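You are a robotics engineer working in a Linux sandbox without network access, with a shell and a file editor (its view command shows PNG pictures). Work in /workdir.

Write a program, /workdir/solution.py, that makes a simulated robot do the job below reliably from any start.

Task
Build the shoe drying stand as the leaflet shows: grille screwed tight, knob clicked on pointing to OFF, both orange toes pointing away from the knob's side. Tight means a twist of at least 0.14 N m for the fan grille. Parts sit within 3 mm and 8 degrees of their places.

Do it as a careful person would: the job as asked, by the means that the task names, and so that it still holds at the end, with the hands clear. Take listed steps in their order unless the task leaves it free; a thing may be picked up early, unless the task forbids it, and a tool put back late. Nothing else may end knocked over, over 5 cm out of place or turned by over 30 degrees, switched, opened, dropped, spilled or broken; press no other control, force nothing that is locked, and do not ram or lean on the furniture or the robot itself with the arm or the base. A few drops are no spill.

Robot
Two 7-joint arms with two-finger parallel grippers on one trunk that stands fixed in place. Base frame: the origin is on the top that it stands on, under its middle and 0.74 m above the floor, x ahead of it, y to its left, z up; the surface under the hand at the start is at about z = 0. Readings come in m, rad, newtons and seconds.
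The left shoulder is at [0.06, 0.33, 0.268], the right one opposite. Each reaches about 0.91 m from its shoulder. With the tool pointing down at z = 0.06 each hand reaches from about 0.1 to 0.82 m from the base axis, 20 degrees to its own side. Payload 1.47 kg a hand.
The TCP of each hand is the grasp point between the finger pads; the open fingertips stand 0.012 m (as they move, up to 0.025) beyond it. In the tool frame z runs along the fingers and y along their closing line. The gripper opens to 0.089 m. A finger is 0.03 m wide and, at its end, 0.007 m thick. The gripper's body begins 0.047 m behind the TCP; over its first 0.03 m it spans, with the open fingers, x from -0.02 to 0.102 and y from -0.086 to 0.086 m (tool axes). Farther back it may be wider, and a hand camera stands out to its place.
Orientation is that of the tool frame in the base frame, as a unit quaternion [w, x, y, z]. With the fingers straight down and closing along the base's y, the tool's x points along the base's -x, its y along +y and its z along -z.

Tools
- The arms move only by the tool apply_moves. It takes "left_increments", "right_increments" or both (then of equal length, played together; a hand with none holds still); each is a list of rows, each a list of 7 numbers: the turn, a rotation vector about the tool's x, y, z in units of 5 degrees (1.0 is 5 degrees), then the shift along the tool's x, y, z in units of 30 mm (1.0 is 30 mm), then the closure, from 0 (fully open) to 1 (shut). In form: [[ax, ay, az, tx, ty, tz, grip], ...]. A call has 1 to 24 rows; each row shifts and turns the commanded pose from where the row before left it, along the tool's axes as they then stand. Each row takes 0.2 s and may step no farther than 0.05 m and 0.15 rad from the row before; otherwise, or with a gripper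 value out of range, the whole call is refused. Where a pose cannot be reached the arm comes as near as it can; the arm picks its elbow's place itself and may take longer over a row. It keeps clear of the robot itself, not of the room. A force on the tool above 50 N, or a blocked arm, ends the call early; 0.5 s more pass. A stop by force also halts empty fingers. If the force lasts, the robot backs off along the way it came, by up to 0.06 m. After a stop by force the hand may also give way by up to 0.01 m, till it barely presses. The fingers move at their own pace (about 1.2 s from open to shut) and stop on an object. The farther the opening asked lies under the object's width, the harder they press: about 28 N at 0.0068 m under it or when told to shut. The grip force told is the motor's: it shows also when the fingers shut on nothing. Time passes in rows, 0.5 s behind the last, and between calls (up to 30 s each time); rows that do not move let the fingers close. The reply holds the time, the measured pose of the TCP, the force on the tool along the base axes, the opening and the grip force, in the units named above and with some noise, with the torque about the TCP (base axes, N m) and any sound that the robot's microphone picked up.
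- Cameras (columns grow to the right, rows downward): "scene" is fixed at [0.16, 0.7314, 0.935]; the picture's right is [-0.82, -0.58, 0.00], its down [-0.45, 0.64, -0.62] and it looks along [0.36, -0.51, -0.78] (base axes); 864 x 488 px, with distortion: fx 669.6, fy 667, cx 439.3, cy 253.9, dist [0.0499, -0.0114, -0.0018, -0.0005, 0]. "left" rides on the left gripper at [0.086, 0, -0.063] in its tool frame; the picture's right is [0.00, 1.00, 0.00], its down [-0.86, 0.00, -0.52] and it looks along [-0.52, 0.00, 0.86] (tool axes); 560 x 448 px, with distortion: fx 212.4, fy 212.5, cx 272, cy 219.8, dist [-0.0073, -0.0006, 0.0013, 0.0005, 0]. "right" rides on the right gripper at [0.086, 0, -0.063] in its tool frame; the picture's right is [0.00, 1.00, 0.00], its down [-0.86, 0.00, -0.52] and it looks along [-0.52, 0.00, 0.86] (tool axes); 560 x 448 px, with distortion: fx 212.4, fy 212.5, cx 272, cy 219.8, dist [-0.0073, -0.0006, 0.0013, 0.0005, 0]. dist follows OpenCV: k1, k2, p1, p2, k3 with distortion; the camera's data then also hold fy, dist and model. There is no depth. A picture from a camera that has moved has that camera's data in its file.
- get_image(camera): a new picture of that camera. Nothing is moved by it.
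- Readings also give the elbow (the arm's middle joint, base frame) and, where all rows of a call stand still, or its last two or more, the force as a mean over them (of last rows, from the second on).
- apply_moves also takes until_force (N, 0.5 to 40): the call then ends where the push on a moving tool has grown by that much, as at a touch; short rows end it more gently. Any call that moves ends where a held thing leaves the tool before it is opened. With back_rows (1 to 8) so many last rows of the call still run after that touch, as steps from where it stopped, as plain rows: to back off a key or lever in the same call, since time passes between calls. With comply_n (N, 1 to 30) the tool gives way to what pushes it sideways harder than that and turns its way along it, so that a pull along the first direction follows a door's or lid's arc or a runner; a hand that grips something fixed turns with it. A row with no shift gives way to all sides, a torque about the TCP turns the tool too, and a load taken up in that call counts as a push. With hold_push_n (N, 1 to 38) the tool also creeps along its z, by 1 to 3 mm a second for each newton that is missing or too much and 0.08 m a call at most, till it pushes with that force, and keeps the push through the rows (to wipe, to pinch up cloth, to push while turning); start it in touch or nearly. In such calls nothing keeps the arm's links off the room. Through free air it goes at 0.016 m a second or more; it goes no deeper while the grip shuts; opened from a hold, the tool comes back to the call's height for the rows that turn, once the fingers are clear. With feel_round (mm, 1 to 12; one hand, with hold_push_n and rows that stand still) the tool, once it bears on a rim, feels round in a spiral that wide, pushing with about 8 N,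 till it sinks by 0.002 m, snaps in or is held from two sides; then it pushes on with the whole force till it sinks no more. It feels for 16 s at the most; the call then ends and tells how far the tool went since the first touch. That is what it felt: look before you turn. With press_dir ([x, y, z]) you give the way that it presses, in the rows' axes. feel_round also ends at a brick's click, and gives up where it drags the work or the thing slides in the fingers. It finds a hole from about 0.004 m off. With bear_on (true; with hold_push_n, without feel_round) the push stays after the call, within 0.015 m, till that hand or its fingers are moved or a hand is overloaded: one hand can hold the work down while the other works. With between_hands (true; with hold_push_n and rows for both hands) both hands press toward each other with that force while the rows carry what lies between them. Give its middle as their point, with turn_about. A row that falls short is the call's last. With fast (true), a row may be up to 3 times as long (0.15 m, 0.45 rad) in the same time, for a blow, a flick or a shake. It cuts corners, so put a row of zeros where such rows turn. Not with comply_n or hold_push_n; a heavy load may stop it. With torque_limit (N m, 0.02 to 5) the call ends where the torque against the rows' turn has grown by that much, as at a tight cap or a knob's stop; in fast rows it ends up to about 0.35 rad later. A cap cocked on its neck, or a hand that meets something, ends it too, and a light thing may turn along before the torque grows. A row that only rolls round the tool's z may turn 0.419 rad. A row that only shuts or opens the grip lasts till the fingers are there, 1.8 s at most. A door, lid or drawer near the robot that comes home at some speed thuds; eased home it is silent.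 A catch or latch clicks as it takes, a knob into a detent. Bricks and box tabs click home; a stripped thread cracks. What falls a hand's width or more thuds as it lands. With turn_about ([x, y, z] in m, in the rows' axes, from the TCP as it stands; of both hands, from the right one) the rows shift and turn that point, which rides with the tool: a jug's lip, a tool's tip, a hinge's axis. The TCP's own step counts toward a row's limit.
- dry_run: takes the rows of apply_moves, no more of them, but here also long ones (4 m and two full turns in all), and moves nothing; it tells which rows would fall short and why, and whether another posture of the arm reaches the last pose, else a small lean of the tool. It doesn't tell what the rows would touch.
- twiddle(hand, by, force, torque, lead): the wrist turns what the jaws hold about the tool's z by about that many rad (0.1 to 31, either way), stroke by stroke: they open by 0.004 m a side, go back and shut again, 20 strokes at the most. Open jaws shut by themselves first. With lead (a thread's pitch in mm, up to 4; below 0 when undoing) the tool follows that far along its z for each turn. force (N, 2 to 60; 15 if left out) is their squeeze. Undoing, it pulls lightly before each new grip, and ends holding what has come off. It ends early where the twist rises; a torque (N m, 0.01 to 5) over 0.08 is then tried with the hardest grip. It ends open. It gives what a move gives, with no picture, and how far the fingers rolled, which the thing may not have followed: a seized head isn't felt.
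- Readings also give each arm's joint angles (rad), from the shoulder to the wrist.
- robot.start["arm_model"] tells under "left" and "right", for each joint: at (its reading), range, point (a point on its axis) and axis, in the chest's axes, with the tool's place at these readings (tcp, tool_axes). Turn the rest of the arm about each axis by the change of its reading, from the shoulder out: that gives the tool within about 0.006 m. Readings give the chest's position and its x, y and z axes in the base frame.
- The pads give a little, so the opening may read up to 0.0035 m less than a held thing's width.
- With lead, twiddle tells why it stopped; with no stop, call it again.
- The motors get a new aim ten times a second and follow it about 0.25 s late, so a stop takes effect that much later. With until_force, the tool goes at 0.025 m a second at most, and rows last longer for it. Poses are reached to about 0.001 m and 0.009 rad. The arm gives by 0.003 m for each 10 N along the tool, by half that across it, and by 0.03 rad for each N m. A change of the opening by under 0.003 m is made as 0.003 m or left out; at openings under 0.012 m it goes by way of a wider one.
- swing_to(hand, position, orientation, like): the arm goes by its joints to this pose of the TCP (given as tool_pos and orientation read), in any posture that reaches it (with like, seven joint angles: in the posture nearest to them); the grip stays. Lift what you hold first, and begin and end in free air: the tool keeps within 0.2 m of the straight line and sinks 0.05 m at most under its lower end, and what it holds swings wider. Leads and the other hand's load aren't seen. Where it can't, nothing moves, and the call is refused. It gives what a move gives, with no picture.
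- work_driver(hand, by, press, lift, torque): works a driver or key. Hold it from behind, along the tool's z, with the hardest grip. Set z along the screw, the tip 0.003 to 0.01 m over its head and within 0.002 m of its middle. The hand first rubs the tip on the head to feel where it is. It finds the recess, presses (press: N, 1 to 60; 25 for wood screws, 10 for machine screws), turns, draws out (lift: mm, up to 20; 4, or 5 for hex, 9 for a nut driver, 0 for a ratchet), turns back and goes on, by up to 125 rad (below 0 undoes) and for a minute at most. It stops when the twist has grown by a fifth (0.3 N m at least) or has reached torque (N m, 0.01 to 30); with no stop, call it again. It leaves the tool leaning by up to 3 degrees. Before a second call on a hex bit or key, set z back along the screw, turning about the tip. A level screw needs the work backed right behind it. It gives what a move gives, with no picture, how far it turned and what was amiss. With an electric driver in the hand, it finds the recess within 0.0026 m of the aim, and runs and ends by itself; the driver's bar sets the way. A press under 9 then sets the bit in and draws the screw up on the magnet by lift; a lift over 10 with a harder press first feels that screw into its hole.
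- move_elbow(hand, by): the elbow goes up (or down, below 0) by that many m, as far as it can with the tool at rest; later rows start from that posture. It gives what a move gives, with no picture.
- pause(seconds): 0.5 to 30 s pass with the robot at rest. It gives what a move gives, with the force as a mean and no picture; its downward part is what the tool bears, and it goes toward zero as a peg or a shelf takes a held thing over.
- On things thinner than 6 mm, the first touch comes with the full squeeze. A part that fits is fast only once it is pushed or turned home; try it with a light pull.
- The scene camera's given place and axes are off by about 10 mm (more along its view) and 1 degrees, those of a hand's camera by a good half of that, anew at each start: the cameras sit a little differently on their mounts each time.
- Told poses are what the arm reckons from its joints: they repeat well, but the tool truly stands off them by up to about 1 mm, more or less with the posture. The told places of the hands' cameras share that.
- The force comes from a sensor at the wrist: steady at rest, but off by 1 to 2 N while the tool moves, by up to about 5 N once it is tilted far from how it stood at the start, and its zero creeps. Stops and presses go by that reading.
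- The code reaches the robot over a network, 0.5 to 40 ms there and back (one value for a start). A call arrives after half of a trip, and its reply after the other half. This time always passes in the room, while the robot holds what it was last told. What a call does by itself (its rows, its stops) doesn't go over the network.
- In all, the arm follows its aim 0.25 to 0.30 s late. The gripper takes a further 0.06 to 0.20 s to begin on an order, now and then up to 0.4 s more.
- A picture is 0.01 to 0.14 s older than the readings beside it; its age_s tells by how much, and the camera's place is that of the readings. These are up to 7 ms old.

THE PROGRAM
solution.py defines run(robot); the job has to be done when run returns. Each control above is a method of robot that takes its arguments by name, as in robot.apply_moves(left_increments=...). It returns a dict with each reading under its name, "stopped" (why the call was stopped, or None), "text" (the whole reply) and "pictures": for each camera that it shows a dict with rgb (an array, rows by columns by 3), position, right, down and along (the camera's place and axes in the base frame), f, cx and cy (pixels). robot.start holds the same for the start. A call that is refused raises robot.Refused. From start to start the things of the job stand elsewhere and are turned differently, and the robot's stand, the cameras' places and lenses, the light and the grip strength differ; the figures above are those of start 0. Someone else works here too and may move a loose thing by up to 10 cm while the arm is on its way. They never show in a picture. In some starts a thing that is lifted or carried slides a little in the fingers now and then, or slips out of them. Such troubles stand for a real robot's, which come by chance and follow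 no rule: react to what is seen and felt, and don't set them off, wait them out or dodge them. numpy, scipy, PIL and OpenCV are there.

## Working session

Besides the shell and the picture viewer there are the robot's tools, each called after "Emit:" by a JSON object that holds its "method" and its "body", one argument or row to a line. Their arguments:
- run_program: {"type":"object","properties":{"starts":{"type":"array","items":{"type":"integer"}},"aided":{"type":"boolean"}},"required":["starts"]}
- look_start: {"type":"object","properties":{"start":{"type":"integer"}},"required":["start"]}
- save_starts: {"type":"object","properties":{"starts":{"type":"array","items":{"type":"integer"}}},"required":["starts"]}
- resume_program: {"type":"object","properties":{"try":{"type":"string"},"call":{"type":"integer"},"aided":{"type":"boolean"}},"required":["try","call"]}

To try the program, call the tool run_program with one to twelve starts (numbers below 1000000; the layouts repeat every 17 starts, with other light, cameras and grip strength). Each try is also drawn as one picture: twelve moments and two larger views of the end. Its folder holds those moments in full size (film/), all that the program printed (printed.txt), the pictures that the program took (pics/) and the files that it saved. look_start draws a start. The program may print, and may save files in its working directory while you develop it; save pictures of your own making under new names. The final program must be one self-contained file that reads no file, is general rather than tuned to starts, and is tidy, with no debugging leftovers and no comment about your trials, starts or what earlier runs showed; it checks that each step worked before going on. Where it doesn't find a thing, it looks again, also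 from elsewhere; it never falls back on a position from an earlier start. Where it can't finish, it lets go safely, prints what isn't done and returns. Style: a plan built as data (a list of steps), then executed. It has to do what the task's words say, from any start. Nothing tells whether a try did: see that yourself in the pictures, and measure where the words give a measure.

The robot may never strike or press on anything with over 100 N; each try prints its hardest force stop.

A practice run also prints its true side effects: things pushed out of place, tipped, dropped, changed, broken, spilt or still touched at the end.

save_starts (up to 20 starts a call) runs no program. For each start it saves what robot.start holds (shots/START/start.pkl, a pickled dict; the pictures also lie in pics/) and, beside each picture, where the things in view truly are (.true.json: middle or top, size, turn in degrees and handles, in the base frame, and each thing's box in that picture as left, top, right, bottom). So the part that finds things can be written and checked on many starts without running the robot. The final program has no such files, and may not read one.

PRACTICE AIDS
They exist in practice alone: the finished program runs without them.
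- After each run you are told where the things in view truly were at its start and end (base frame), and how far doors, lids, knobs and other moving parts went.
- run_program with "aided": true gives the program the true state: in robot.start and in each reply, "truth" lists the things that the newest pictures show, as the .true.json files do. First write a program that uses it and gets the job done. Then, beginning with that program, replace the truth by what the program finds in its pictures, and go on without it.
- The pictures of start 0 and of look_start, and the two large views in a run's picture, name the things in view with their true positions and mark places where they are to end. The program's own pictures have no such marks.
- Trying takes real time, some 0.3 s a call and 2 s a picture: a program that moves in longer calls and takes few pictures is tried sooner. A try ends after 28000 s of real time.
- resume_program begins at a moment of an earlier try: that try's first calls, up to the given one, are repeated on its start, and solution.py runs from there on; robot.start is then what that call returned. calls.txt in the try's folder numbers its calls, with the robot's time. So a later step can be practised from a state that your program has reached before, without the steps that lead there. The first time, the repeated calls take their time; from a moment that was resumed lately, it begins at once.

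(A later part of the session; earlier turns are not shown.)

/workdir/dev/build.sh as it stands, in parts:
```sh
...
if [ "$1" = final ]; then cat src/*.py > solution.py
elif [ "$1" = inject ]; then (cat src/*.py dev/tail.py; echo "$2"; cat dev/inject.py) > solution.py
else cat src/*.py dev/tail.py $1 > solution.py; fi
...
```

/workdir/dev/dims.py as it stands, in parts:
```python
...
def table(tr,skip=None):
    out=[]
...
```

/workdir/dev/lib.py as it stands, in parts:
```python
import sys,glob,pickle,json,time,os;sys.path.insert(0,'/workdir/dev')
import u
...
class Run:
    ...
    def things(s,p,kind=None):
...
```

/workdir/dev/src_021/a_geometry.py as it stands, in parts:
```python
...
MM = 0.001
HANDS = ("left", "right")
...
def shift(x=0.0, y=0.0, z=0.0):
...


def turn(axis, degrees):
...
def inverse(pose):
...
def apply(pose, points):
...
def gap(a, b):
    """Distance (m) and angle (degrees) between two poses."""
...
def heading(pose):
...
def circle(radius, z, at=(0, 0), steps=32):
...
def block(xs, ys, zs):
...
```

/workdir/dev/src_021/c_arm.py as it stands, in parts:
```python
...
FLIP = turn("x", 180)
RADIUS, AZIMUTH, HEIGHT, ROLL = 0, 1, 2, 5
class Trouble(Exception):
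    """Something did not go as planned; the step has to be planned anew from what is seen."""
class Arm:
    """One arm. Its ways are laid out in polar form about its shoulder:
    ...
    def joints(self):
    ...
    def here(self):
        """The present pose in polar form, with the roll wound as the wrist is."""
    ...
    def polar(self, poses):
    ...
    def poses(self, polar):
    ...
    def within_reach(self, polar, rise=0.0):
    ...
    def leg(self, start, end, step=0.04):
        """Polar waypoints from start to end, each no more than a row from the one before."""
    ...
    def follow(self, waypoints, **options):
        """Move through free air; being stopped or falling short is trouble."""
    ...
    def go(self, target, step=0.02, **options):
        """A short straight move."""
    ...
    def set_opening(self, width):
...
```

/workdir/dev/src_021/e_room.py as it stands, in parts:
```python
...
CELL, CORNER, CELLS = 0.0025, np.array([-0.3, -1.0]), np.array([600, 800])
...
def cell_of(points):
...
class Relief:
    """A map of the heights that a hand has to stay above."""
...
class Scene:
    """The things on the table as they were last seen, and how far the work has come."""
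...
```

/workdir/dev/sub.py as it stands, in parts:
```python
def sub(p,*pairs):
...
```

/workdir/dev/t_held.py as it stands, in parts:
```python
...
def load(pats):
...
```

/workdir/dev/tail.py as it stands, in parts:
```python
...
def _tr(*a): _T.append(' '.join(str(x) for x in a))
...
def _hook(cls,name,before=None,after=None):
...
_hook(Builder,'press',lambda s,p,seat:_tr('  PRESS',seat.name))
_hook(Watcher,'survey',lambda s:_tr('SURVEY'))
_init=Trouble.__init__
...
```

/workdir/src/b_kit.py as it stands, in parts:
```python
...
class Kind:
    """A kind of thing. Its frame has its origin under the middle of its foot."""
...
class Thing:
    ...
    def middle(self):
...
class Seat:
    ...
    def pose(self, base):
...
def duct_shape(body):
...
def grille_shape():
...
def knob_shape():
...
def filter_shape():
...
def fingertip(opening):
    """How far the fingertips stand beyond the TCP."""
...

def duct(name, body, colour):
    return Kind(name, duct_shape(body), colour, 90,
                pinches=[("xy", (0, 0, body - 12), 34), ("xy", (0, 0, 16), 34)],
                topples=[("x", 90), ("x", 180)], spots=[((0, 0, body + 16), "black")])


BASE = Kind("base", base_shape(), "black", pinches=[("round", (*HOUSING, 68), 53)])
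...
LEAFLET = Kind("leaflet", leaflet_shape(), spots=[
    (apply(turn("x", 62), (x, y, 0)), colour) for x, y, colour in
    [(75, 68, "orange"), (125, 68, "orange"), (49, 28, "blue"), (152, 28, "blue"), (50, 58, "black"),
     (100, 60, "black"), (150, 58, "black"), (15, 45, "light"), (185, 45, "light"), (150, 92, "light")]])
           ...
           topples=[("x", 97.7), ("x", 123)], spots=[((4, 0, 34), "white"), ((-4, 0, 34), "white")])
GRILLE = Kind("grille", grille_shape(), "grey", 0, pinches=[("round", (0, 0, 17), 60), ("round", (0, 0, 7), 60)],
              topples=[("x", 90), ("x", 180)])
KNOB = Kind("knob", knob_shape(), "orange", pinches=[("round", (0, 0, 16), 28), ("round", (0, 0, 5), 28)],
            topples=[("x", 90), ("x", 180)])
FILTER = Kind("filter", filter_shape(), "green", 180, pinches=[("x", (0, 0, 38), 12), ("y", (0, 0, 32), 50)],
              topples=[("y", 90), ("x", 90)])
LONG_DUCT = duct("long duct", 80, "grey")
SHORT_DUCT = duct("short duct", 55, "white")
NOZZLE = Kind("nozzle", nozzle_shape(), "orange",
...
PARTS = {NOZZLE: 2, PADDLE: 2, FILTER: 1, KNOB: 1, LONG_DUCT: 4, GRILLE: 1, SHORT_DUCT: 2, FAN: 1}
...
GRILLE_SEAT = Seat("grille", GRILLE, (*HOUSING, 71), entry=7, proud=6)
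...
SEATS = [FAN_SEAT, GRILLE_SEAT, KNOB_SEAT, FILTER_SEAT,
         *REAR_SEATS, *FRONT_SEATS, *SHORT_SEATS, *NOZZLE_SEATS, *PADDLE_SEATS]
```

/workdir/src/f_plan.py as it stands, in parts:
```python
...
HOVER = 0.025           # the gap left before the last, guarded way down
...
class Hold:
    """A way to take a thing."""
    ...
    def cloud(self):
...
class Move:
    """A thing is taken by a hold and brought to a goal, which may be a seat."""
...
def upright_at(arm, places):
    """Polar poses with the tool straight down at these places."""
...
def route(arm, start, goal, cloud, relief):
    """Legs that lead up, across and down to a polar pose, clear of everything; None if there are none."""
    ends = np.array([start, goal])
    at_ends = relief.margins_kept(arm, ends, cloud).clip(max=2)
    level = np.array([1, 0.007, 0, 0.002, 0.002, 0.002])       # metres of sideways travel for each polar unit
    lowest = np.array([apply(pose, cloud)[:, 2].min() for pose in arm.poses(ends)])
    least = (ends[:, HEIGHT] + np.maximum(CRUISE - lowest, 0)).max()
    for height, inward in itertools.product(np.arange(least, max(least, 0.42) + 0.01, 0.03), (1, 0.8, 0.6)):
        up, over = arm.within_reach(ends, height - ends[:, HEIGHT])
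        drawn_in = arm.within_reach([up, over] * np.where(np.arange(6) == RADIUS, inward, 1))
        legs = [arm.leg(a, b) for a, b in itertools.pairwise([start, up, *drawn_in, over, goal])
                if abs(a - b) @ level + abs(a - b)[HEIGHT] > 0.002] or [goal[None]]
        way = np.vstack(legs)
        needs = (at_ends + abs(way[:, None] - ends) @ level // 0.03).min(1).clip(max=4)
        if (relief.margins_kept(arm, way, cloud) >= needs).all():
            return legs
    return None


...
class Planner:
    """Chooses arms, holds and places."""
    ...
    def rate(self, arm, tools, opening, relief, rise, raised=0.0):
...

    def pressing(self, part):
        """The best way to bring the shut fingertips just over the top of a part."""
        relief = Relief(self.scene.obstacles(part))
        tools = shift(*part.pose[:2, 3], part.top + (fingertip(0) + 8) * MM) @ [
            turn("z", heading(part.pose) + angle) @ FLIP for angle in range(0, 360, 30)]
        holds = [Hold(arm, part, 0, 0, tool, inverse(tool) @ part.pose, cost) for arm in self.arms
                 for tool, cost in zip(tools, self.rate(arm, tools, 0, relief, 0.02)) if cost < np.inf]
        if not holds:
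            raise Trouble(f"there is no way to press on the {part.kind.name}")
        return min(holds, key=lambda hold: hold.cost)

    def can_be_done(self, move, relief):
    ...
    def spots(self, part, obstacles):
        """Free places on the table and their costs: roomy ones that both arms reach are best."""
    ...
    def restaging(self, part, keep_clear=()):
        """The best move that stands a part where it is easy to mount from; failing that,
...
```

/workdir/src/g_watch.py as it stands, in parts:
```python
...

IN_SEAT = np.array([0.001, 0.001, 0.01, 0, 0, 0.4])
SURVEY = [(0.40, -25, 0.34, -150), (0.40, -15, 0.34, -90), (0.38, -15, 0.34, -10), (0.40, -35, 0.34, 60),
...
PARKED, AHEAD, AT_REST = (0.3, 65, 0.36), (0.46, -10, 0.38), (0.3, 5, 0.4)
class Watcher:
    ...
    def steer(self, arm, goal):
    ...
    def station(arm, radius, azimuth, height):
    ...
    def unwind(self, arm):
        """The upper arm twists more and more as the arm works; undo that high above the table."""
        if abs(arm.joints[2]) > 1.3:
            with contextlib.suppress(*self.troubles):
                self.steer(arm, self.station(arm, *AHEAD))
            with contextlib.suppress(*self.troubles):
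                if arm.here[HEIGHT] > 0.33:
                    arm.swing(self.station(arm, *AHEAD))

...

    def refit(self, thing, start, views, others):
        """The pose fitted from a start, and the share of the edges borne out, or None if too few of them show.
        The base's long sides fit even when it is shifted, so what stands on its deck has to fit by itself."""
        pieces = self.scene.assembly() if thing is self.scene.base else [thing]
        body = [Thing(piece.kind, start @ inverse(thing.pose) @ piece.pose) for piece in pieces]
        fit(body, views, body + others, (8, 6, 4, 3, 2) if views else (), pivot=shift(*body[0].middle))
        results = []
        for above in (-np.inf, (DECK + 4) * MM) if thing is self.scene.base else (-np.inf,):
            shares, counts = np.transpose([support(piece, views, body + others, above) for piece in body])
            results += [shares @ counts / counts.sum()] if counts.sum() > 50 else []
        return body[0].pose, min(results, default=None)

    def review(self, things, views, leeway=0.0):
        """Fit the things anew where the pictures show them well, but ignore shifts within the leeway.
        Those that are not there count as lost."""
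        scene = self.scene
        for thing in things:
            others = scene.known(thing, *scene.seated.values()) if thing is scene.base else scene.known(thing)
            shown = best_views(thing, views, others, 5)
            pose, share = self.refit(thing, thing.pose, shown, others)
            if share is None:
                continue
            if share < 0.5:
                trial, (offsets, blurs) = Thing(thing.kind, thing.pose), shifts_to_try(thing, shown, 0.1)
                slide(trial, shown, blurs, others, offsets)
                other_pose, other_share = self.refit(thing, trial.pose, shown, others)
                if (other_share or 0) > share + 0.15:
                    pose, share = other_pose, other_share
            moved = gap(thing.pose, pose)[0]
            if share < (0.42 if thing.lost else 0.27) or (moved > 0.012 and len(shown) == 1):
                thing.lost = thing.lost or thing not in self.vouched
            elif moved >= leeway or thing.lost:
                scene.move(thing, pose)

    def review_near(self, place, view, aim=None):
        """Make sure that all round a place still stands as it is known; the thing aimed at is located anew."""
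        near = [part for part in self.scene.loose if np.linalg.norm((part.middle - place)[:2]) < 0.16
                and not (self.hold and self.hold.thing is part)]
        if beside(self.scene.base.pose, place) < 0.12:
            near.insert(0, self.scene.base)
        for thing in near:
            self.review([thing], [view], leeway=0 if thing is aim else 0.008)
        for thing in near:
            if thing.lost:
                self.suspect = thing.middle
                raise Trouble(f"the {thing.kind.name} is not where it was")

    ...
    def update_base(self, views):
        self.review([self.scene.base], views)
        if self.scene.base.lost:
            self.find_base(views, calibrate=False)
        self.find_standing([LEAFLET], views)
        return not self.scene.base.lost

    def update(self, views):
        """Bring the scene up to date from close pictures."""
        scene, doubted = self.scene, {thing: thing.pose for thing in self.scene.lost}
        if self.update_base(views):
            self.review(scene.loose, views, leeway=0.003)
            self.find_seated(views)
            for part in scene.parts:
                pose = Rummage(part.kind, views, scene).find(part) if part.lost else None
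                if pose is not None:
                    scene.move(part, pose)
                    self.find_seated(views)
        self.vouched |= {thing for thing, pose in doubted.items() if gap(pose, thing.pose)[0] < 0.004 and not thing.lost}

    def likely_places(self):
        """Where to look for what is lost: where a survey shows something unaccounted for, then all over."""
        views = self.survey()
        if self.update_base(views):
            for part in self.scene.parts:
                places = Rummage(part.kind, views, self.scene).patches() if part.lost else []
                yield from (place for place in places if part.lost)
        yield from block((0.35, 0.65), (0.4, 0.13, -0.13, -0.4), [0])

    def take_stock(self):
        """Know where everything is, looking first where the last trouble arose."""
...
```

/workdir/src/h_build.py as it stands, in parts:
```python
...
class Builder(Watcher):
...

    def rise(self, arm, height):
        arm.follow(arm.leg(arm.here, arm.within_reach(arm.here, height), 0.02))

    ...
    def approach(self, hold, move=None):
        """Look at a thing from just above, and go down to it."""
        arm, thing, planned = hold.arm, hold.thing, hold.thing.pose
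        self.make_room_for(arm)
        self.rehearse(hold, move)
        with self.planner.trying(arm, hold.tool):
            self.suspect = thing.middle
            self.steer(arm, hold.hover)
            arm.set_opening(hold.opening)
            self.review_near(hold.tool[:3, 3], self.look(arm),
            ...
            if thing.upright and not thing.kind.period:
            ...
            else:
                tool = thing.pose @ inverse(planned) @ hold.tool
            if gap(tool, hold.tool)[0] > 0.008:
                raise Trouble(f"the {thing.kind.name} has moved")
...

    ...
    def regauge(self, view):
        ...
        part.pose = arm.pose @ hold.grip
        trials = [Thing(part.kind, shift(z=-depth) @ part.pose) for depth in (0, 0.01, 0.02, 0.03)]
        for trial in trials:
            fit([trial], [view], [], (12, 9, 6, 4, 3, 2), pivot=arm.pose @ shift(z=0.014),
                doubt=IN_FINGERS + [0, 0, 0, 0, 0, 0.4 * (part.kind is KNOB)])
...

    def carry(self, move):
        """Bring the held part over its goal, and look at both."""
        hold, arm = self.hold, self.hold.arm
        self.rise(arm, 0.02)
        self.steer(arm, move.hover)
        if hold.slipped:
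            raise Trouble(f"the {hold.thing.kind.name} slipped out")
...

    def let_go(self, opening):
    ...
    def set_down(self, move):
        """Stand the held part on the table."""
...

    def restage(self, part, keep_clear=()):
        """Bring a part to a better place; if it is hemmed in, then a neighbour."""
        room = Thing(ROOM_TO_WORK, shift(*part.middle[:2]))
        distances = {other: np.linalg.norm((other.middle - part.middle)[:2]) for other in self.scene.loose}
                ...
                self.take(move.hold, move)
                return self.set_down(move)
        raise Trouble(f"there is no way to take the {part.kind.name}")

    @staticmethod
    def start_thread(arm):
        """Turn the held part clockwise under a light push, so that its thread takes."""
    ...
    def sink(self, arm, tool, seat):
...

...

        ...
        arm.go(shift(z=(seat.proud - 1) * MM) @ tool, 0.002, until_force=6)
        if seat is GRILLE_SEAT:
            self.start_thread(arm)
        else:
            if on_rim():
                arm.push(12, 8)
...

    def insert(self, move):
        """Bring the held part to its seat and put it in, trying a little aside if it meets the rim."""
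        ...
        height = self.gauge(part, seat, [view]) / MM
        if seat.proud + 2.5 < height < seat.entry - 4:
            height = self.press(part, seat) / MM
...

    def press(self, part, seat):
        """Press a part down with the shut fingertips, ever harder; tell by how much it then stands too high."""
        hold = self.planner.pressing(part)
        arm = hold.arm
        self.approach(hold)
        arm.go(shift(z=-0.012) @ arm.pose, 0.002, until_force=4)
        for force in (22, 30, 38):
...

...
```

```bash
cd /workdir && cat > /tmp/e.py <<'E'
import sys;sys.path.insert(0,'/workdir/dev')
from sub import sub
sub('src/b_kit.py',
('''def duct(name, body, colour):
    return Kind(name, duct_shape(body), colour, 90,
                pinches=[("xy", (0, 0, body - 12), 34), ("xy", (0, 0, 16), 34)],''',
'''def duct(name, body, colour, *more_pinches):
    return Kind(name, duct_shape(body), colour, 90,
                pinches=[("xy", (0, 0, body - 12), 34), ("xy", (0, 0, 16), 34), *more_pinches],'''),
('''SHORT_DUCT = duct("short duct", 55, "white")''','''SHORT_DUCT = duct("short duct", 55, "white", ("z", (0, 0, 36), 72))'''),
('''GRILLE = Kind("grille", grille_shape(), "grey", 0, pinches=[("round", (0, 0, 17), 60), ("round", (0, 0, 7), 60)],
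              topples=[("x", 90), ("x", 180)])
KNOB = Kind("knob", knob_shape(), "orange", pinches=[("round", (0, 0, 16), 28), ("round", (0, 0, 5), 28)],
            topples=[("x", 90), ("x", 180)])
FILTER = Kind("filter", filter_shape(), "green", 180, pinches=[("x", (0, 0, 38), 12), ("y", (0, 0, 32), 50)],
              topples=[("y", 90), ("x", 90)])''',
'''GRILLE = Kind("grille", grille_shape(), "grey", 0, topples=[("x", 90), ("x", 180)],
              pinches=[("round", (0, 0, 17), 60), ("round", (0, 0, 7), 60), ("z", (0, 0, 11), 22)])
KNOB = Kind("knob", knob_shape(), "orange", topples=[("x", 90), ("x", 180)],
            pinches=[("round", (0, 0, 16), 28), ("round", (0, 0, 5), 28), ("z", (0, 0, 9), 18)])
FILTER = Kind("filter", filter_shape(), "green", 180, topples=[("y", 90), ("x", 90)],
              pinches=[("x", (0, 0, 38), 12), ("y", (0, 0, 32), 50), ("z", (0, 0, 23), 46)])'''))
sub('src/f_plan.py',
('''    for height, inward in itertools.product(np.arange(least, max(least, 0.42) + 0.01, 0.03), (1, 0.8, 0.6)):
        up, over = arm.within_reach(ends, height - ends[:, HEIGHT])
        drawn_in = arm.within_reach([up, over] * np.where(np.arange(6) == RADIUS, inward, 1))
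''','''    heights = np.arange(least, max(least, 0.42) + 0.01, 0.03)
    for lean, height, inward in itertools.product((1, 0) if abs(ends[:, 3:5]).max() > 5 else (1,), heights, (1, 0.8, 0.6)):
        up, over = arm.within_reach(ends, height - ends[:, HEIGHT])
        drawn_in = arm.within_reach(np.array([up, over]) * [inward, 1, 1, lean, lean, 1])
'''),
('''    def pressing(self, part):
        """The best way to bring the shut fingertips just over the top of a part."""
        relief = Relief(self.scene.obstacles(part))
        tools = shift(*part.pose[:2, 3], part.top + (fingertip(0) + 8) * MM) @ [
            turn("z", heading(part.pose) + angle) @ FLIP for angle in range(0, 360, 30)]
        holds = [Hold(arm, part, 0, 0, tool, inverse(tool) @ part.pose, cost) for arm in self.arms
                 for tool, cost in zip(tools, self.rate(arm, tools, 0, relief, 0.02)) if cost < np.inf]
        if not holds:
            raise Trouble(f"there is no way to press on the {part.kind.name}")
        return min(holds, key=lambda hold: hold.cost)
''','''    def pressings(self, part, place, leans):
        """The ways to bring the shut fingertips just over a place on top of a part, the best first."""
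        relief, target, result = Relief(self.scene.obstacles(part)), np.r_[place[:2], part.top + 0.008], []
        for arm in self.arms:
            tools = arm.poses(upright_at(arm, target) + [(0, 0, 0, 0, lean, roll) for lean in leans
                                                         for roll in range(-150, 151, 30)])
            for tool in tools:
                points = apply(tool, arm.cloud(0))
                tool[:3, 3] += target - points[points[:, 2] < points[:, 2].min() + 0.002].mean(0)
            result += [Hold(arm, part, 0, 0, tool, inverse(tool) @ part.pose, cost)
                       for tool, cost in zip(tools, self.rate(arm, tools, 0, relief, 0.02)) if cost < np.inf]
        return sorted(result, key=lambda hold: hold.cost)

    def nudging(self, part):
        """The best move that draws a part toward open table under the shut fingertips, or None."""
        obstacles, moves = self.scene.obstacles(part), []
        relief, shares = Relief(obstacles), np.linspace(0.2, 1, 5)
        places, costs = self.spots(part, obstacles)
        holds = self.pressings(part, part.middle, (0, -20, -40, -55, 25))[:24]
        for offset in [*circle(0.08, 0, steps=16), *circle(0.04, 0, steps=16)]:
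            points = apply(part.pose, part.kind.shape.inner) + (offset * shares[:, None])[:, None]
            cells = cell_of(points)
            if (points[..., 2] + 0.006 > relief.heights[cells][..., 0]).all() and self.scene.table[cells].all():
                goal = shift(*offset) @ part.pose
                onward = (costs + 20 * np.linalg.norm(places - part.middle - offset, axis=1)).min(initial=99)
                moves += [Move(hold, goal, onward + self.rate(hold.arm, [shift(*offset * share) @ hold.tool for share in shares],
                                                              0, relief, 0.02).max() + hold.cost) for hold in holds]
        return min((move for move in moves if move.cost < np.inf), key=lambda move: move.cost, default=None)
'''))
sub('src/g_watch.py',
('''        """The upper arm twists more and more as the arm works; undo that high above the table."""
        if abs(arm.joints[2]) > 1.3:
            with contextlib.suppress(*self.troubles):
                self.steer(arm, self.station(arm, *AHEAD))
            with contextlib.suppress(*self.troubles):
                if arm.here[HEIGHT] > 0.33:
''','''        """The upper arm twists as the arm works, and the wrist may bend over backward; undo that high up."""
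        if abs(arm.joints[2]) > 1.3 or arm.joints[5] < 0.2:
            with contextlib.suppress(*self.troubles):
                self.steer(arm, arm.within_reach(arm.here, AHEAD[HEIGHT] - arm.here[HEIGHT]))
                if arm.joints[5] > 0.2:
                    self.steer(arm, self.station(arm, *AHEAD))
            with contextlib.suppress(*self.troubles):
                if arm.here[HEIGHT] > 0.07 + max(part.top for part in self.scene.parts):
'''),
('''    def refit(self, thing, start, views, others):''','''    def refit(self, thing, start, views, others, close):'''),
('''so what stands on its deck has to fit by itself."""''','''so from close by its deck's fittings are judged too."""'''),
('''if thing is self.scene.base else (-np.inf,):''','''if thing is self.scene.base and close else (-np.inf,):'''),
('''if counts.sum() > 50 else []''','''if counts.sum() > 10 + 40 * len(views) else []'''),
('''        scene = self.scene
        for thing in things:
            others =''','''        scene, close = self.scene, len(views) == 1
        for thing in things:
            others ='''),
("self.refit(thing, thing.pose, shown, others)","self.refit(thing, thing.pose, shown, others, close)"),
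("self.refit(thing, trial.pose, shown, others)","self.refit(thing, trial.pose, shown, others, close)"),
("(moved > 0.012 and len(shown) == 1)","(close and moved > 0.012)"),
("leeway=0 if thing is aim else 0.008","leeway=0 if thing is aim else LEEWAY"),
("self.review(scene.loose, views, leeway=0.003)","self.review(scene.loose, views, LEEWAY)"),
("        self.review([self.scene.base], views)\n","        self.review([self.scene.base], views, LEEWAY)\n"),
("IN_SEAT = np","LEEWAY = 0.008          # by how much a thing seen from aside may seem to have moved\nIN_SEAT = np"),
("block((0.35, 0.65), (0.4, 0.13, -0.13, -0.4), [0])","block((0.2, 0.45, 0.7), (0.4, 0.13, -0.13, -0.4), [0])"))
sub('src/h_build.py',
('''    def rise(self, arm, height):
        arm.follow(arm.leg(arm.here, arm.within_reach(arm.here, height), 0.02))''',
'''    def rise(self, arm, height, **options):
        arm.follow(arm.leg(arm.here, arm.within_reach(arm.here, height), 0.02), **options)'''),
("if gap(tool, hold.tool)[0] > 0.008:","if gap(tool, hold.tool)[0] > LEEWAY:"),
('''for depth in (0, 0.01, 0.02, 0.03)]''','''for depth in np.arange(0, 0.031, 0.003)]'''),
("(12, 9, 6, 4, 3, 2), pivot=arm.pose","(8, 6, 4, 3, 3, 2), pivot=arm.pose"),
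('''        self.rise(arm, 0.02)
        self.steer(arm, move.hover)
''','''        self.lift()
        self.steer(arm, move.hover)
'''),
('''    def carry(self, move):''','''    def lift(self):
        """Lift the held part a little; one that turns out to be fast is let go."""
        try:
            self.rise(self.hold.arm, 0.02, until_force=9)
        except Trouble as trouble:
            if "force" in str(trouble):
                self.let_go(self.hold.opening)
            raise

    def carry(self, move):'''),
('''        """Bring a part to a better place; if it is hemmed in, then a neighbour."""
''','''        """Bring a part to a better place. If it can't be taken, draw it out, or else move a neighbour."""
'''),
('''                return self.set_down(move)
        raise Trouble(f"there is no way to take''','''                return self.set_down(move)
            move = self.planner.nudging(part) if candidate is part and (part.top < 0.03 or not part.upright) else None
            if move:
                return self.nudge(move)
        raise Trouble(f"there is no way to take'''),
('''    def restage(self, part''','''    def nudge(self, move):
        """Draw a part along under the shut fingertips, and see where it has got to."""
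        arm, part = move.hold.arm, move.hold.thing
        offset = (move.goal - part.pose)[:3, 3]
        self.approach(move.hold)
        arm.go(shift(z=part.middle[2] - part.top - 0.008) @ arm.pose, 0.003, until_force=4)
        arm.go(shift(z=-0.002) @ arm.pose)
        arm.go(shift(*offset) @ arm.pose, 0.005, until_force=15)
        part.pose = shift(*(arm.pose - move.hold.tool)[:2, 3]) @ part.pose
        self.suspect = part.middle
        self.rise(arm, 2 * HOVER)
        arm.set_opening(0.05)
        self.take_stock()

    def restage(self, part'''),
('''        if seat is GRILLE_SEAT:
            self.start_thread(arm)
        else:
''','''        if seat is GRILLE_SEAT and height() < seat.entry + 4:
            self.start_thread(arm)
            return True
        if seat is not GRILLE_SEAT:
'''),
('''        hold = self.planner.pressing(part)
        arm = hold.arm
        self.approach(hold)
''','''        holds = self.planner.pressings(part, part.pose[:3, 3], leans=[0])
        if not holds:
            raise Trouble(f"there is no way to press on the {part.kind.name}")
        arm = holds[0].arm
        self.approach(holds[0])
'''),
("if seat.proud + 2.5 < height < seat.entry - 4:","if seat.proud + 2.5 < height < seat.entry - 4:"))
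sub('dev/tail.py',("_hook(Watcher,'survey'","_hook(Builder,'nudge',lambda s,m:_tr(f'NUDGE #{len(_rec.log)}',m.hold.thing.kind.name,m.hold.arm.hand,m.hold.arm.polar(m.hold.tool).round(2),(m.goal-m.hold.thing.pose)[:2,3].round(3)))\n_hook(Watcher,'survey'"))
E
python /tmp/e.py; cat > dev/t_state.py <<'E'
"""plan for the loose, not upright parts in the last recorded state of runs"""
import sys;sys.path.insert(0,'/workdir/dev')
from lib import *
K={k.name:k for k in [BASE,LEAFLET,*PARTS]}
for run in sys.argv[1:]:
    R=Run(run);U=pickle.load(open(R.d+'/updates.pkl','rb'))[-1];arms=[Arm(None,h,dict(R.start)) for h in HANDS];sc=Scene(arms)
    for t,(p,l) in zip(sc.things,U['after']): t.pose,t.lost=p,l
    sc.seated={SEATS[i]:sc.things[j] for i,j in U['seated']};sc.table=np.unpackbits(U['table']).reshape(CELLS);P=Planner(arms,sc)
    for part in [t for t in sc.loose if not t.upright]:
        t0=time.time();m=P.restaging(part);t1=time.time();n=P.nudging(part)
        print(run,part.kind.name,part.middle,'holds',len(P.holds(part,Relief(sc.obstacles(part)),False)),'restage',m and (m.hold.arm.polar(m.hold.tool),round(m.goal[2,2],2)),'nudge',n and (n.hold.arm.hand,n.hold.arm.polar(n.hold.tool),(n.goal-part.pose)[:2,3],round(n.cost,1)),f'{t1-t0:.1f} {time.time()-t1:.1f}s')
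E
python dev/t_state.py 022_start1 022_start2 022_start3 022_start4; grep -h "found fan" runs/02*/trace.txt | awk '{print $NF}' | sort | uniq -c
```

```text
022_start1 short duct [ 0.84 -0.11  0.02] holds 6 restage (array([  0.81,  15.65,   0.02,  20.7 , -34.23,  31.16]), np.float64(0.0)) nudge ('right', array([  0.81,  16.22,   0.07,  -0.27, -40.  ,  29.61]), array([-0.06, -0.06]), np.float64(5.1)) 0.7 0.6s
022_start2 filter [ 0.59 -0.22  0.01] holds 0 restage None nudge None 0.2 0.2s
022_start3 fan wheel [0.15 0.06 0.02] holds 22 restage None nudge ('left', array([  0.29, -71.75,   0.08,  -0.  ,   0.  ,  -0.  ]), array([ 0.06, -0.06]), np.float64(0.6)) 3.8 1.3s
022_start4 filter [ 0.44 -0.26  0.01] holds 2 restage (array([   0.7 ,  -56.83,    0.03,    0.  ,    0.  , -135.02]), np.float64(0.0)) nudge ('right', array([  0.39,  10.94,   0.04,  -0.  ,   0.  , -60.  ]), array([-0.07, -0.03]), np.float64(2.4)) 0.5 0.7s
      1 0.00
      5 tilt=0
      3 tilt=36
      1 tilt=47
      1 tilt=90
```

```bash
cd /workdir && wc -l src/*.py && cat dev/build.sh && cat src/a_geometry.py src/b_kit.py
```

```text
   203 src/a_geometry.py
   184 src/b_kit.py
   172 src/c_arm.py
   355 src/d_sight.py
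   104 src/e_room.py
   113 src/e_rummage.py
   318 src/f_plan.py
   240 src/g_watch.py
   451 src/h_build.py
  2140 total
#!/bin/bash
# build.sh | build.sh final | build.sh inject "DROPS=3;CHANCE=.4;NEAR=(-.05,.05);KINDS=None;SEED=0"
cd /workdir
if [ "$1" = final ]; then cat src/*.py > solution.py
elif [ "$1" = inject ]; then (cat src/*.py dev/tail.py; echo "$2"; cat dev/inject.py) > solution.py
else cat src/*.py dev/tail.py $1 > solution.py; fi
python -m py_compile solution.py && rm -rf __pycache__ && wc -l solution.py
import collections
import contextlib
import functools
import itertools
from dataclasses import dataclass, field, replace

import cv2
import numpy as np
from scipy import ndimage
from scipy.spatial import ConvexHull
from scipy.spatial.transform import Rotation

MM = 0.001
HANDS = ("left", "right")


# ---------------------------------------------------------------- geometry

def frame(rotation=np.eye(3), place=(0, 0, 0)):
    pose = np.eye(4)
    pose[:3, :3], pose[:3, 3] = rotation, place
    return pose


def shift(x=0.0, y=0.0, z=0.0):
    return frame(place=(x, y, z))


def turn(axis, degrees):
    i = "xyz".index(axis)
    j, k = (i + 1) % 3, (i + 2) % 3
    pose = np.eye(4)
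    pose[j, j] = pose[k, k] = np.cos(np.radians(degrees))
    pose[k, j] = np.sin(np.radians(degrees))
    pose[j, k] = -pose[k, j]
    return pose


def inverse(pose):
    return frame(pose[:3, :3].T, -pose[:3, :3].T @ pose[:3, 3])


def apply(pose, points):
    return np.asarray(points) @ pose[:3, :3].T + pose[:3, 3]


def spin(vectors):
    """Rotation matrices for rotation vectors."""
    vectors = np.array(vectors, float)
    return Rotation.from_rotvec(vectors.reshape(-1, 3)).as_matrix().reshape(vectors.shape + (3,))


def from_step(step):
    """The pose made of a shift and a rotation vector (six numbers)."""
    return frame(spin(step[3:]), step[:3])


def to_step(pose):
    return np.r_[pose[:3, 3], Rotation.from_matrix(pose[:3, :3]).as_rotvec()]


def gap(a, b):
    """Distance (m) and angle (degrees) between two poses."""
    step = to_step(inverse(a) @ b)
    return np.linalg.norm(step[:3]), np.degrees(np.linalg.norm(step[3:]))


def blend(a, b, share):
    return a @ from_step(to_step(inverse(a) @ b) * share)


def heading(pose):
    return np.degrees(np.arctan2(pose[1, 0], pose[0, 0]))


def wrap(degrees, period=360):
    return (degrees + period / 2) % period - period / 2


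def unit(vectors):
    return vectors / (np.linalg.norm(vectors, axis=-1, keepdims=True) + 1e-12)


def dot(a, b):
    return np.einsum("...i,...i->...", a, b)


def outline(half_x, half_y, radius, z, at=(0, 0), steps=4):
    """A level rectangle with round corners, counterclockwise."""
    points = []
    for corner, (sx, sy) in enumerate([(1, 1), (-1, 1), (-1, -1), (1, -1)]):
        for angle in (corner + np.linspace(0, 1, steps)) * np.pi / 2:
            points.append((at[0] + sx * (half_x - radius) + radius * np.cos(angle),
                           at[1] + sy * (half_y - radius) + radius * np.sin(angle), z))
    return np.array(points)


def circle(radius, z, at=(0, 0), steps=32):
    angle = np.arange(steps) * 2 * np.pi / steps
    return np.c_[at[0] + radius * np.cos(angle), at[1] + radius * np.sin(angle), np.full(steps, z)]


def prism(half_x, half_y, radius, bottom, top, bevel, at=(0, 0)):
    """A block with round upright edges and a bevel round its top."""
    return np.vstack([outline(half_x, half_y, radius, bottom, at),
                      outline(half_x, half_y, radius, top - bevel, at),
                      outline(half_x - bevel, half_y - bevel, max(radius - bevel, radius / 4), top, at)])


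def drum(radius, bottom, top, at=(0, 0), steps=32):
    return np.vstack([circle(radius, bottom, at, steps), circle(radius, top, at, steps)])


def block(xs, ys, zs):
    return np.array(list(itertools.product(xs, ys, zs)), float)


def slab(profile, half, bevel, axis):
    """A convex counterclockwise profile (across, up), drawn out along x or y, with bevelled rims."""
    profile = np.array(profile, float)
    along = unit(np.roll(profile, -1, 0) - profile)
    inward = np.c_[-along[:, 1], along[:, 0]]
    before = np.roll(inward, 1, 0)
    inner = profile + bevel * (inward + before) / (1 + dot(inward, before))[:, None]
    layers = [(inner, -half), (profile, bevel - half), (profile, half - bevel), (inner, half)]
    points = np.vstack([np.c_[np.full(len(rim), offset), rim] for rim, offset in layers])
    return points if axis == "x" else points[:, [1, 0, 2]]


class Shape:
    """A union of convex solids with marks on it, given in mm.

    A mark is a flat loop of points with the dark side on its left, seen from outside,
    and a sign: 1 if the loop is dark within, -1 if it is light within.
    """

    def __init__(self, solids, marks=()):
        self.solids = [np.asarray(solid, float) * MM for solid in solids]
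        loops = [np.asarray(loop, float) * MM for loop, _ in marks]
        self.points = np.vstack(self.solids + loops)
        self.middles = np.array([(solid.min(0) + solid.max(0)) / 2 for solid in self.solids])
        self.radii = np.array([np.linalg.norm(solid - middle, axis=1).max()
                               for solid, middle in zip(self.solids, self.middles)])
        self.middle = (self.points.min(0) + self.points.max(0)) / 2
        self.radius = np.linalg.norm(self.points - self.middle, axis=1).max()
        self.planes, edges, first = [], [], 0
        for number, solid in enumerate(self.solids):
            hull = ConvexHull(solid)
            self.planes.append(np.unique(hull.equations.round(6) + 0.0, axis=0))
            for face, corner in np.ndindex(hull.neighbors.shape):
                other = hull.neighbors[face, corner]
                one, two = hull.equations[face, :3], hull.equations[other, :3]
                if face < other and one @ two < 1 - 1e-9:
                    ends = np.delete(hull.simplices[face], corner) + first
                    edges.append((ends, one, two, unit(one + two), number))
            first += len(solid)
        for loop, (_, sign) in zip(loops, marks):
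            following = np.roll(loop, -1, 0)
            normal = unit(np.cross(loop, following).sum(0))
            for i, along in enumerate(unit(following - loop)):
                ends = np.array([i, (i + 1) % len(loop)]) + first
                edges.append((ends, normal, -normal, sign * np.cross(along, normal), -1))
            first += len(loop)
        self.ends, self.face, self.other_face, self.outward, self.owner = map(np.array, zip(*edges))

    def cloud(self):
        """Points all over the surface, closer together on small solids."""
        points = []
        for solid, radius in zip(self.solids, self.radii):
            spacing = np.clip(radius / 7, 0.004, 0.012)
            for corners in solid[ConvexHull(solid).simplices]:
                count = int(np.ptp(corners, axis=0).max() / spacing) + 1
                shares = np.array([(i, j, count - i - j) for i in range(count + 1) for j in range(count + 1 - i)])
                points.append(shares @ corners / count)
        points = np.vstack(points)
        return points[np.unique((points / 0.003).round(), axis=0, return_index=True)[1]]

    def inner(self):
        """A few points that lie a little under the surface."""
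        points = self.cloud[np.random.default_rng(0).choice(len(self.cloud), 60)]
        return points + unit(self.middle - points) * (0.003 + self.radius / 25)

    def distance(self, points):
        """A lower bound on the distance of each point from the shape; below zero within it."""
        return np.min([(points @ planes[:, :3].T + planes[:, 3]).max(1) for planes in self.planes], axis=0)

    def hits(self, eyes, rays, swell=0.0):
        """Where each ray enters each solid, in lengths of the ray (inf for a miss)."""
        eyes, rays = np.broadcast_arrays(eyes, rays)
        result = np.full((len(self.solids), len(rays)), np.inf)
        to_middles = self.middles[:, None] - eyes
        ahead = np.maximum(dot(to_middles, unit(rays)), 0)
        near = dot(to_middles, to_middles) - ahead ** 2 < (self.radii[:, None] + swell) ** 2
        for number in np.flatnonzero(near.any(1)):
            normals, offsets = self.planes[number][:, :3].T, self.planes[number][:, 3]
            rate = rays[near[number]] @ normals + 1e-12
            at = (swell - eyes[near[number]] @ normals - offsets) / rate
            enter = np.where(rate < 0, at, 0).max(1)
            leave = np.where(rate > 0, at, np.inf).min(1)
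            result[number, near[number]] = np.where(enter < leave, enter, np.inf)
        return result


# ---------------------------------------------------------------- the kit (sizes in mm)

@dataclass(eq=False)
class Kind:
    """A kind of thing. Its frame has its origin under the middle of its foot."""
    name: str
    shape: Shape
    colour: str = None
    period: int = 360       # the turn after which it is the same again; 0 if it is round
    pinches: tuple = ()     # (closing axes, point between the pads, width); the first is the one for mounting
    topples: tuple = ()     # turns into the other poses in which it can lie, the easiest to right first
    spots: tuple = ()       # (point, colour) where it shows another colour

    def rests(self):
        """Its poses on a level top, the upright one first."""
        turns = [np.eye(4)] + [turn(*topple) for topple in self.topples]
        return [shift(z=-apply(pose, np.vstack(self.shape.solids))[:, 2].min()) @ pose for pose in turns]


@dataclass(eq=False)
class Thing:
    kind: Kind
    pose: np.ndarray
    lost: bool = False

    @property
    def middle(self):
        return apply(self.pose, self.kind.shape.middle)

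    @property
    def top(self):
        return apply(self.pose, self.kind.shape.points)[:, 2].max()

    @property
    def upright(self):
        return self.pose[2, 2] > 0.98


@dataclass(eq=False)
class Seat:
    """Where a part belongs, in the base's frame."""
    name: str
    kind: Kind
    place: tuple
    entry: float            # how far above its place the part meets the seat
    proud: float = 0        # how far above its place it stands till it is screwed or clicked home
    on: "Seat" = None

    def pose(self, base):
        return base.pose @ shift(*np.array(self.place) * MM)


DECK = 52
REAR, FRONT = [(-62, 46), (62, 46)], [(-130, -40), (130, -40)]
HOUSING, SLOT, SHAFT = (0, -32), (-72, -36), (70, -45)


def base_shape():
    solids = [prism(160, 80, 7, 0, DECK, 4), drum(27, DECK, 78, HOUSING), prism(9.9, 28.8, 1, DECK, 72.7, 0.3, SLOT),
              drum(3, DECK, 63.7, SHAFT, 12)] + [prism(13, 13, 4, DECK, 68.6, 2.2, at) for at in REAR + FRONT]
    marks = [(outline(9.6, 9.6, 2, 68.6, at), 1) for at in REAR + FRONT]
    marks += [(circle(23.2, 78, HOUSING), 1), (circle(2.5, 74.4, HOUSING, 12), -1), (circle(2.7, 63.7, SHAFT, 12), -1),
              (outline(9.9, 28.8, 0.3, 72.7, SLOT, 2), -1), (outline(7.9, 26.8, 0.3, 72.7, SLOT, 2), 1)]
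    return Shape(solids, marks)


def duct_shape(body):
    spigot = np.vstack([outline(13.4, 13.4, 4.5, body), outline(13.4, 13.4, 4.5, body + 14.3),
                        outline(11.6, 11.6, 2.7, body + 16.8)])
    return Shape([prism(17.1, 17.1, 5, 0, body, 0.1), spigot], [(outline(9.6, 9.6, 3, body + 16.8), 1)])


def nozzle_shape():
    toe = [(-17, 26), (16.6, 26), (45.6, 46.5), (40.8, 58.2), (-6.1, 57.8), (-16.2, 45.1)]
    return Shape([prism(17.2, 17.2, 5.5, 0, 26, 0.7), slab(toe, 17, 1.9, "x")],
                 [(outline(11, 1.5, 0.2, 58.4, (0, 5.5 + 8 * i), 2), 1) for i in range(4)])


def both_faces(across, up, half, axis):
    """A dark upright rectangle on two opposite faces."""
    loop = np.array([(half, across[i], up[j]) for i, j in [(0, 0), (1, 0), (1, 1), (0, 1)]], float)
    return [(apply(turn("z", angle + (90 if axis == "y" else 0)), loop), 1) for angle in (0, 180)]


def paddle_shape():
    edge = [(15.7, 26), (25.5, 50.2), (18, 73.5), (9.6, 80)]
    blade = slab(edge + [(-x, z) for x, z in edge[::-1]], 8, 1.6, "y")
    slots = [mark for x in (-10, 0, 10) for mark in both_faces((x - 1.5, x + 1.5), (41.5, 66.5), 8, "y")]
    return Shape([prism(17, 17, 5.5, 0, 24.4, 0.7), blade], slots)


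def fan_shape():
    return Shape([drum(21.9, 0, 1.4), drum(20.2, 1.4, 14), drum(7.1, 14, 34.2)],
                 [(circle(3.1, 34.2, steps=12), 1), (circle(7.1, 34.2), -1)])


def grille_shape():
    rings = [(circle(26.5 - 3 * i, 22.3), (-1) ** i) for i in range(6)]
    return Shape([drum(30.1, 0, 22.2)], rings + [(circle(27, 0)[::-1], 1)])


def knob_shape():
    return Shape([np.vstack([drum(14, 0, 16.9), circle(12.9, 18)])], [(outline(1.3, 4.8, 0.1, 18.35, (0, 7.3), 2), -1)])


def filter_shape():
    return Shape([prism(6, 25.3, 2, 0, 46, 1.5)], both_faces((-20.4, 20.4), (13.6, 32.3), 6, "x"))


def leaflet_shape():
    lean = turn("x", 62)
    sheet = apply(lean, block((-210, 210), (0, 300), (-2, 0)))
    return Shape([sheet], [(apply(lean, outline(64, 32, 0.1, 0, (100, 44), 2)), 1)])


def fingertip(opening):
    """How far the fingertips stand beyond the TCP."""
    return np.sqrt(55 ** 2 - (opening / 2 - 9) ** 2) - 30


@functools.lru_cache(maxsize=None)
def hand_shape(opening):
    """The gripper with its linkage and wrist, in the tool's frame."""
    y, tip = opening / 2, fingertip(opening)
    solids = [block((-20, 20), (-56, 56), (-47, -150)), block((-60, 38), (-45, 45), (-100, -160)),
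              drum(46, -290, -160, steps=12)]
    for side in (1, -1):
        solids += [block((-15, 15), (side * y, side * (y + 7)), (tip, tip - 10)),
                   block((-16, 16), (side * y, side * (y + 13)), (tip - 7, tip - 42)),
                   np.vstack([block((-12, 12), (side * (y + 1), side * (y + 18)), (tip - 38,)),
                              block((-12, 12), (side * (y + 26),), (tip - 50,)),
                              block((-12, 12), (side * 10, side * (y + 42)), (tip - 70, tip - 78))])]
    return Shape(solids)


def duct(name, body, colour, *more_pinches):
    return Kind(name, duct_shape(body), colour, 90,
                pinches=[("xy", (0, 0, body - 12), 34), ("xy", (0, 0, 16), 34), *more_pinches],
                topples=[("x", 90), ("x", 180)], spots=[((0, 0, body + 16), "black")])


BASE = Kind("base", base_shape(), "black", pinches=[("round", (*HOUSING, 68), 53)])
BARE_DECK = Kind("deck", Shape([block((-154, 154), (-74, 74), (DECK - 1, DECK))]))
FITTINGS = Kind("fittings on the deck", Shape([solid / MM for solid in BASE.shape.solids[1:]]))
LEAFLET = Kind("leaflet", leaflet_shape(), spots=[
    (apply(turn("x", 62), (x, y, 0)), colour) for x, y, colour in
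    [(75, 68, "orange"), (125, 68, "orange"), (49, 28, "blue"), (152, 28, "blue"), (50, 58, "black"),
     (100, 60, "black"), (150, 58, "black"), (15, 45, "light"), (185, 45, "light"), (150, 92, "light")]])
WALL = Kind("wall behind the leaflet", Shape([block((-1500, 1500), (275, 700), (0, 900))]))
ROOM_TO_WORK = Kind("room to work", Shape([drum(140, 0, 10, steps=16)]))
COLUMN = Kind("column of the robot", Shape([drum(65, 0, 900, steps=16)]))

FAN = Kind("fan wheel", fan_shape(), "pale", 0, pinches=[("round", (0, 0, 33), 14), ("round", (0, 0, 14), 41)],
           topples=[("x", 97.7), ("x", 123)], spots=[((4, 0, 34), "white"), ((-4, 0, 34), "white")])
GRILLE = Kind("grille", grille_shape(), "grey", 0, topples=[("x", 90), ("x", 180)],
              pinches=[("round", (0, 0, 17), 60), ("round", (0, 0, 7), 60), ("z", (0, 0, 11), 22)])
KNOB = Kind("knob", knob_shape(), "orange", topples=[("x", 90), ("x", 180)],
            pinches=[("round", (0, 0, 16), 28), ("round", (0, 0, 5), 28), ("z", (0, 0, 9), 18)])
FILTER = Kind("filter", filter_shape(), "green", 180, topples=[("y", 90), ("x", 90)],
              pinches=[("x", (0, 0, 38), 12), ("y", (0, 0, 32), 50), ("z", (0, 0, 23), 46)])
LONG_DUCT = duct("long duct", 80, "grey")
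SHORT_DUCT = duct("short duct", 55, "white", ("z", (0, 0, 36), 72))
NOZZLE = Kind("nozzle", nozzle_shape(), "orange",
              pinches=[("x", (0, 3, 37), 34), ("y", (0, 14, 45), 62), ("y", (0, 0, 12), 34)],
              topples=[("x", -58.4), ("x", 92.4), ("y", 90), ("y", -90), ("x", 128.5), ("x", 180)])
PADDLE = Kind("paddle", paddle_shape(), "blue", 180,
              pinches=[("y", (0, 0, 57), 16), ("x", (0, 0, 48), 50), ("xy", (0, 0, 12), 34)],
              topples=[("x", 99.5), ("y", 80.5), ("x", 180)])
PARTS = {NOZZLE: 2, PADDLE: 2, FILTER: 1, KNOB: 1, LONG_DUCT: 4, GRILLE: 1, SHORT_DUCT: 2, FAN: 1}

FAN_SEAT = Seat("fan wheel", FAN, (*HOUSING, DECK), entry=24)
GRILLE_SEAT = Seat("grille", GRILLE, (*HOUSING, 71), entry=7, proud=6)
KNOB_SEAT = Seat("knob", KNOB, (*SHAFT, DECK), entry=13, proud=1.2)
FILTER_SEAT = Seat("filter", FILTER, (*SLOT, DECK), entry=21)
REAR_SEATS = [Seat("rear long duct", LONG_DUCT, (*at, DECK), entry=16) for at in REAR]
FRONT_SEATS = [Seat("front long duct", LONG_DUCT, (*at, DECK), entry=16) for at in FRONT]
SHORT_SEATS = [Seat("short duct", SHORT_DUCT, (*seat.place[:2], DECK + 80), entry=16, on=seat) for seat in REAR_SEATS]
NOZZLE_SEATS = [Seat("nozzle", NOZZLE, (*seat.place[:2], DECK + 135), entry=16, on=seat) for seat in SHORT_SEATS]
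PADDLE_SEATS = [Seat("paddle", PADDLE, (*seat.place[:2], DECK + 80), entry=16, on=seat) for seat in FRONT_SEATS]
SEATS = [FAN_SEAT, GRILLE_SEAT, KNOB_SEAT, FILTER_SEAT,
         *REAR_SEATS, *FRONT_SEATS, *SHORT_SEATS, *NOZZLE_SEATS, *PADDLE_SEATS]
```

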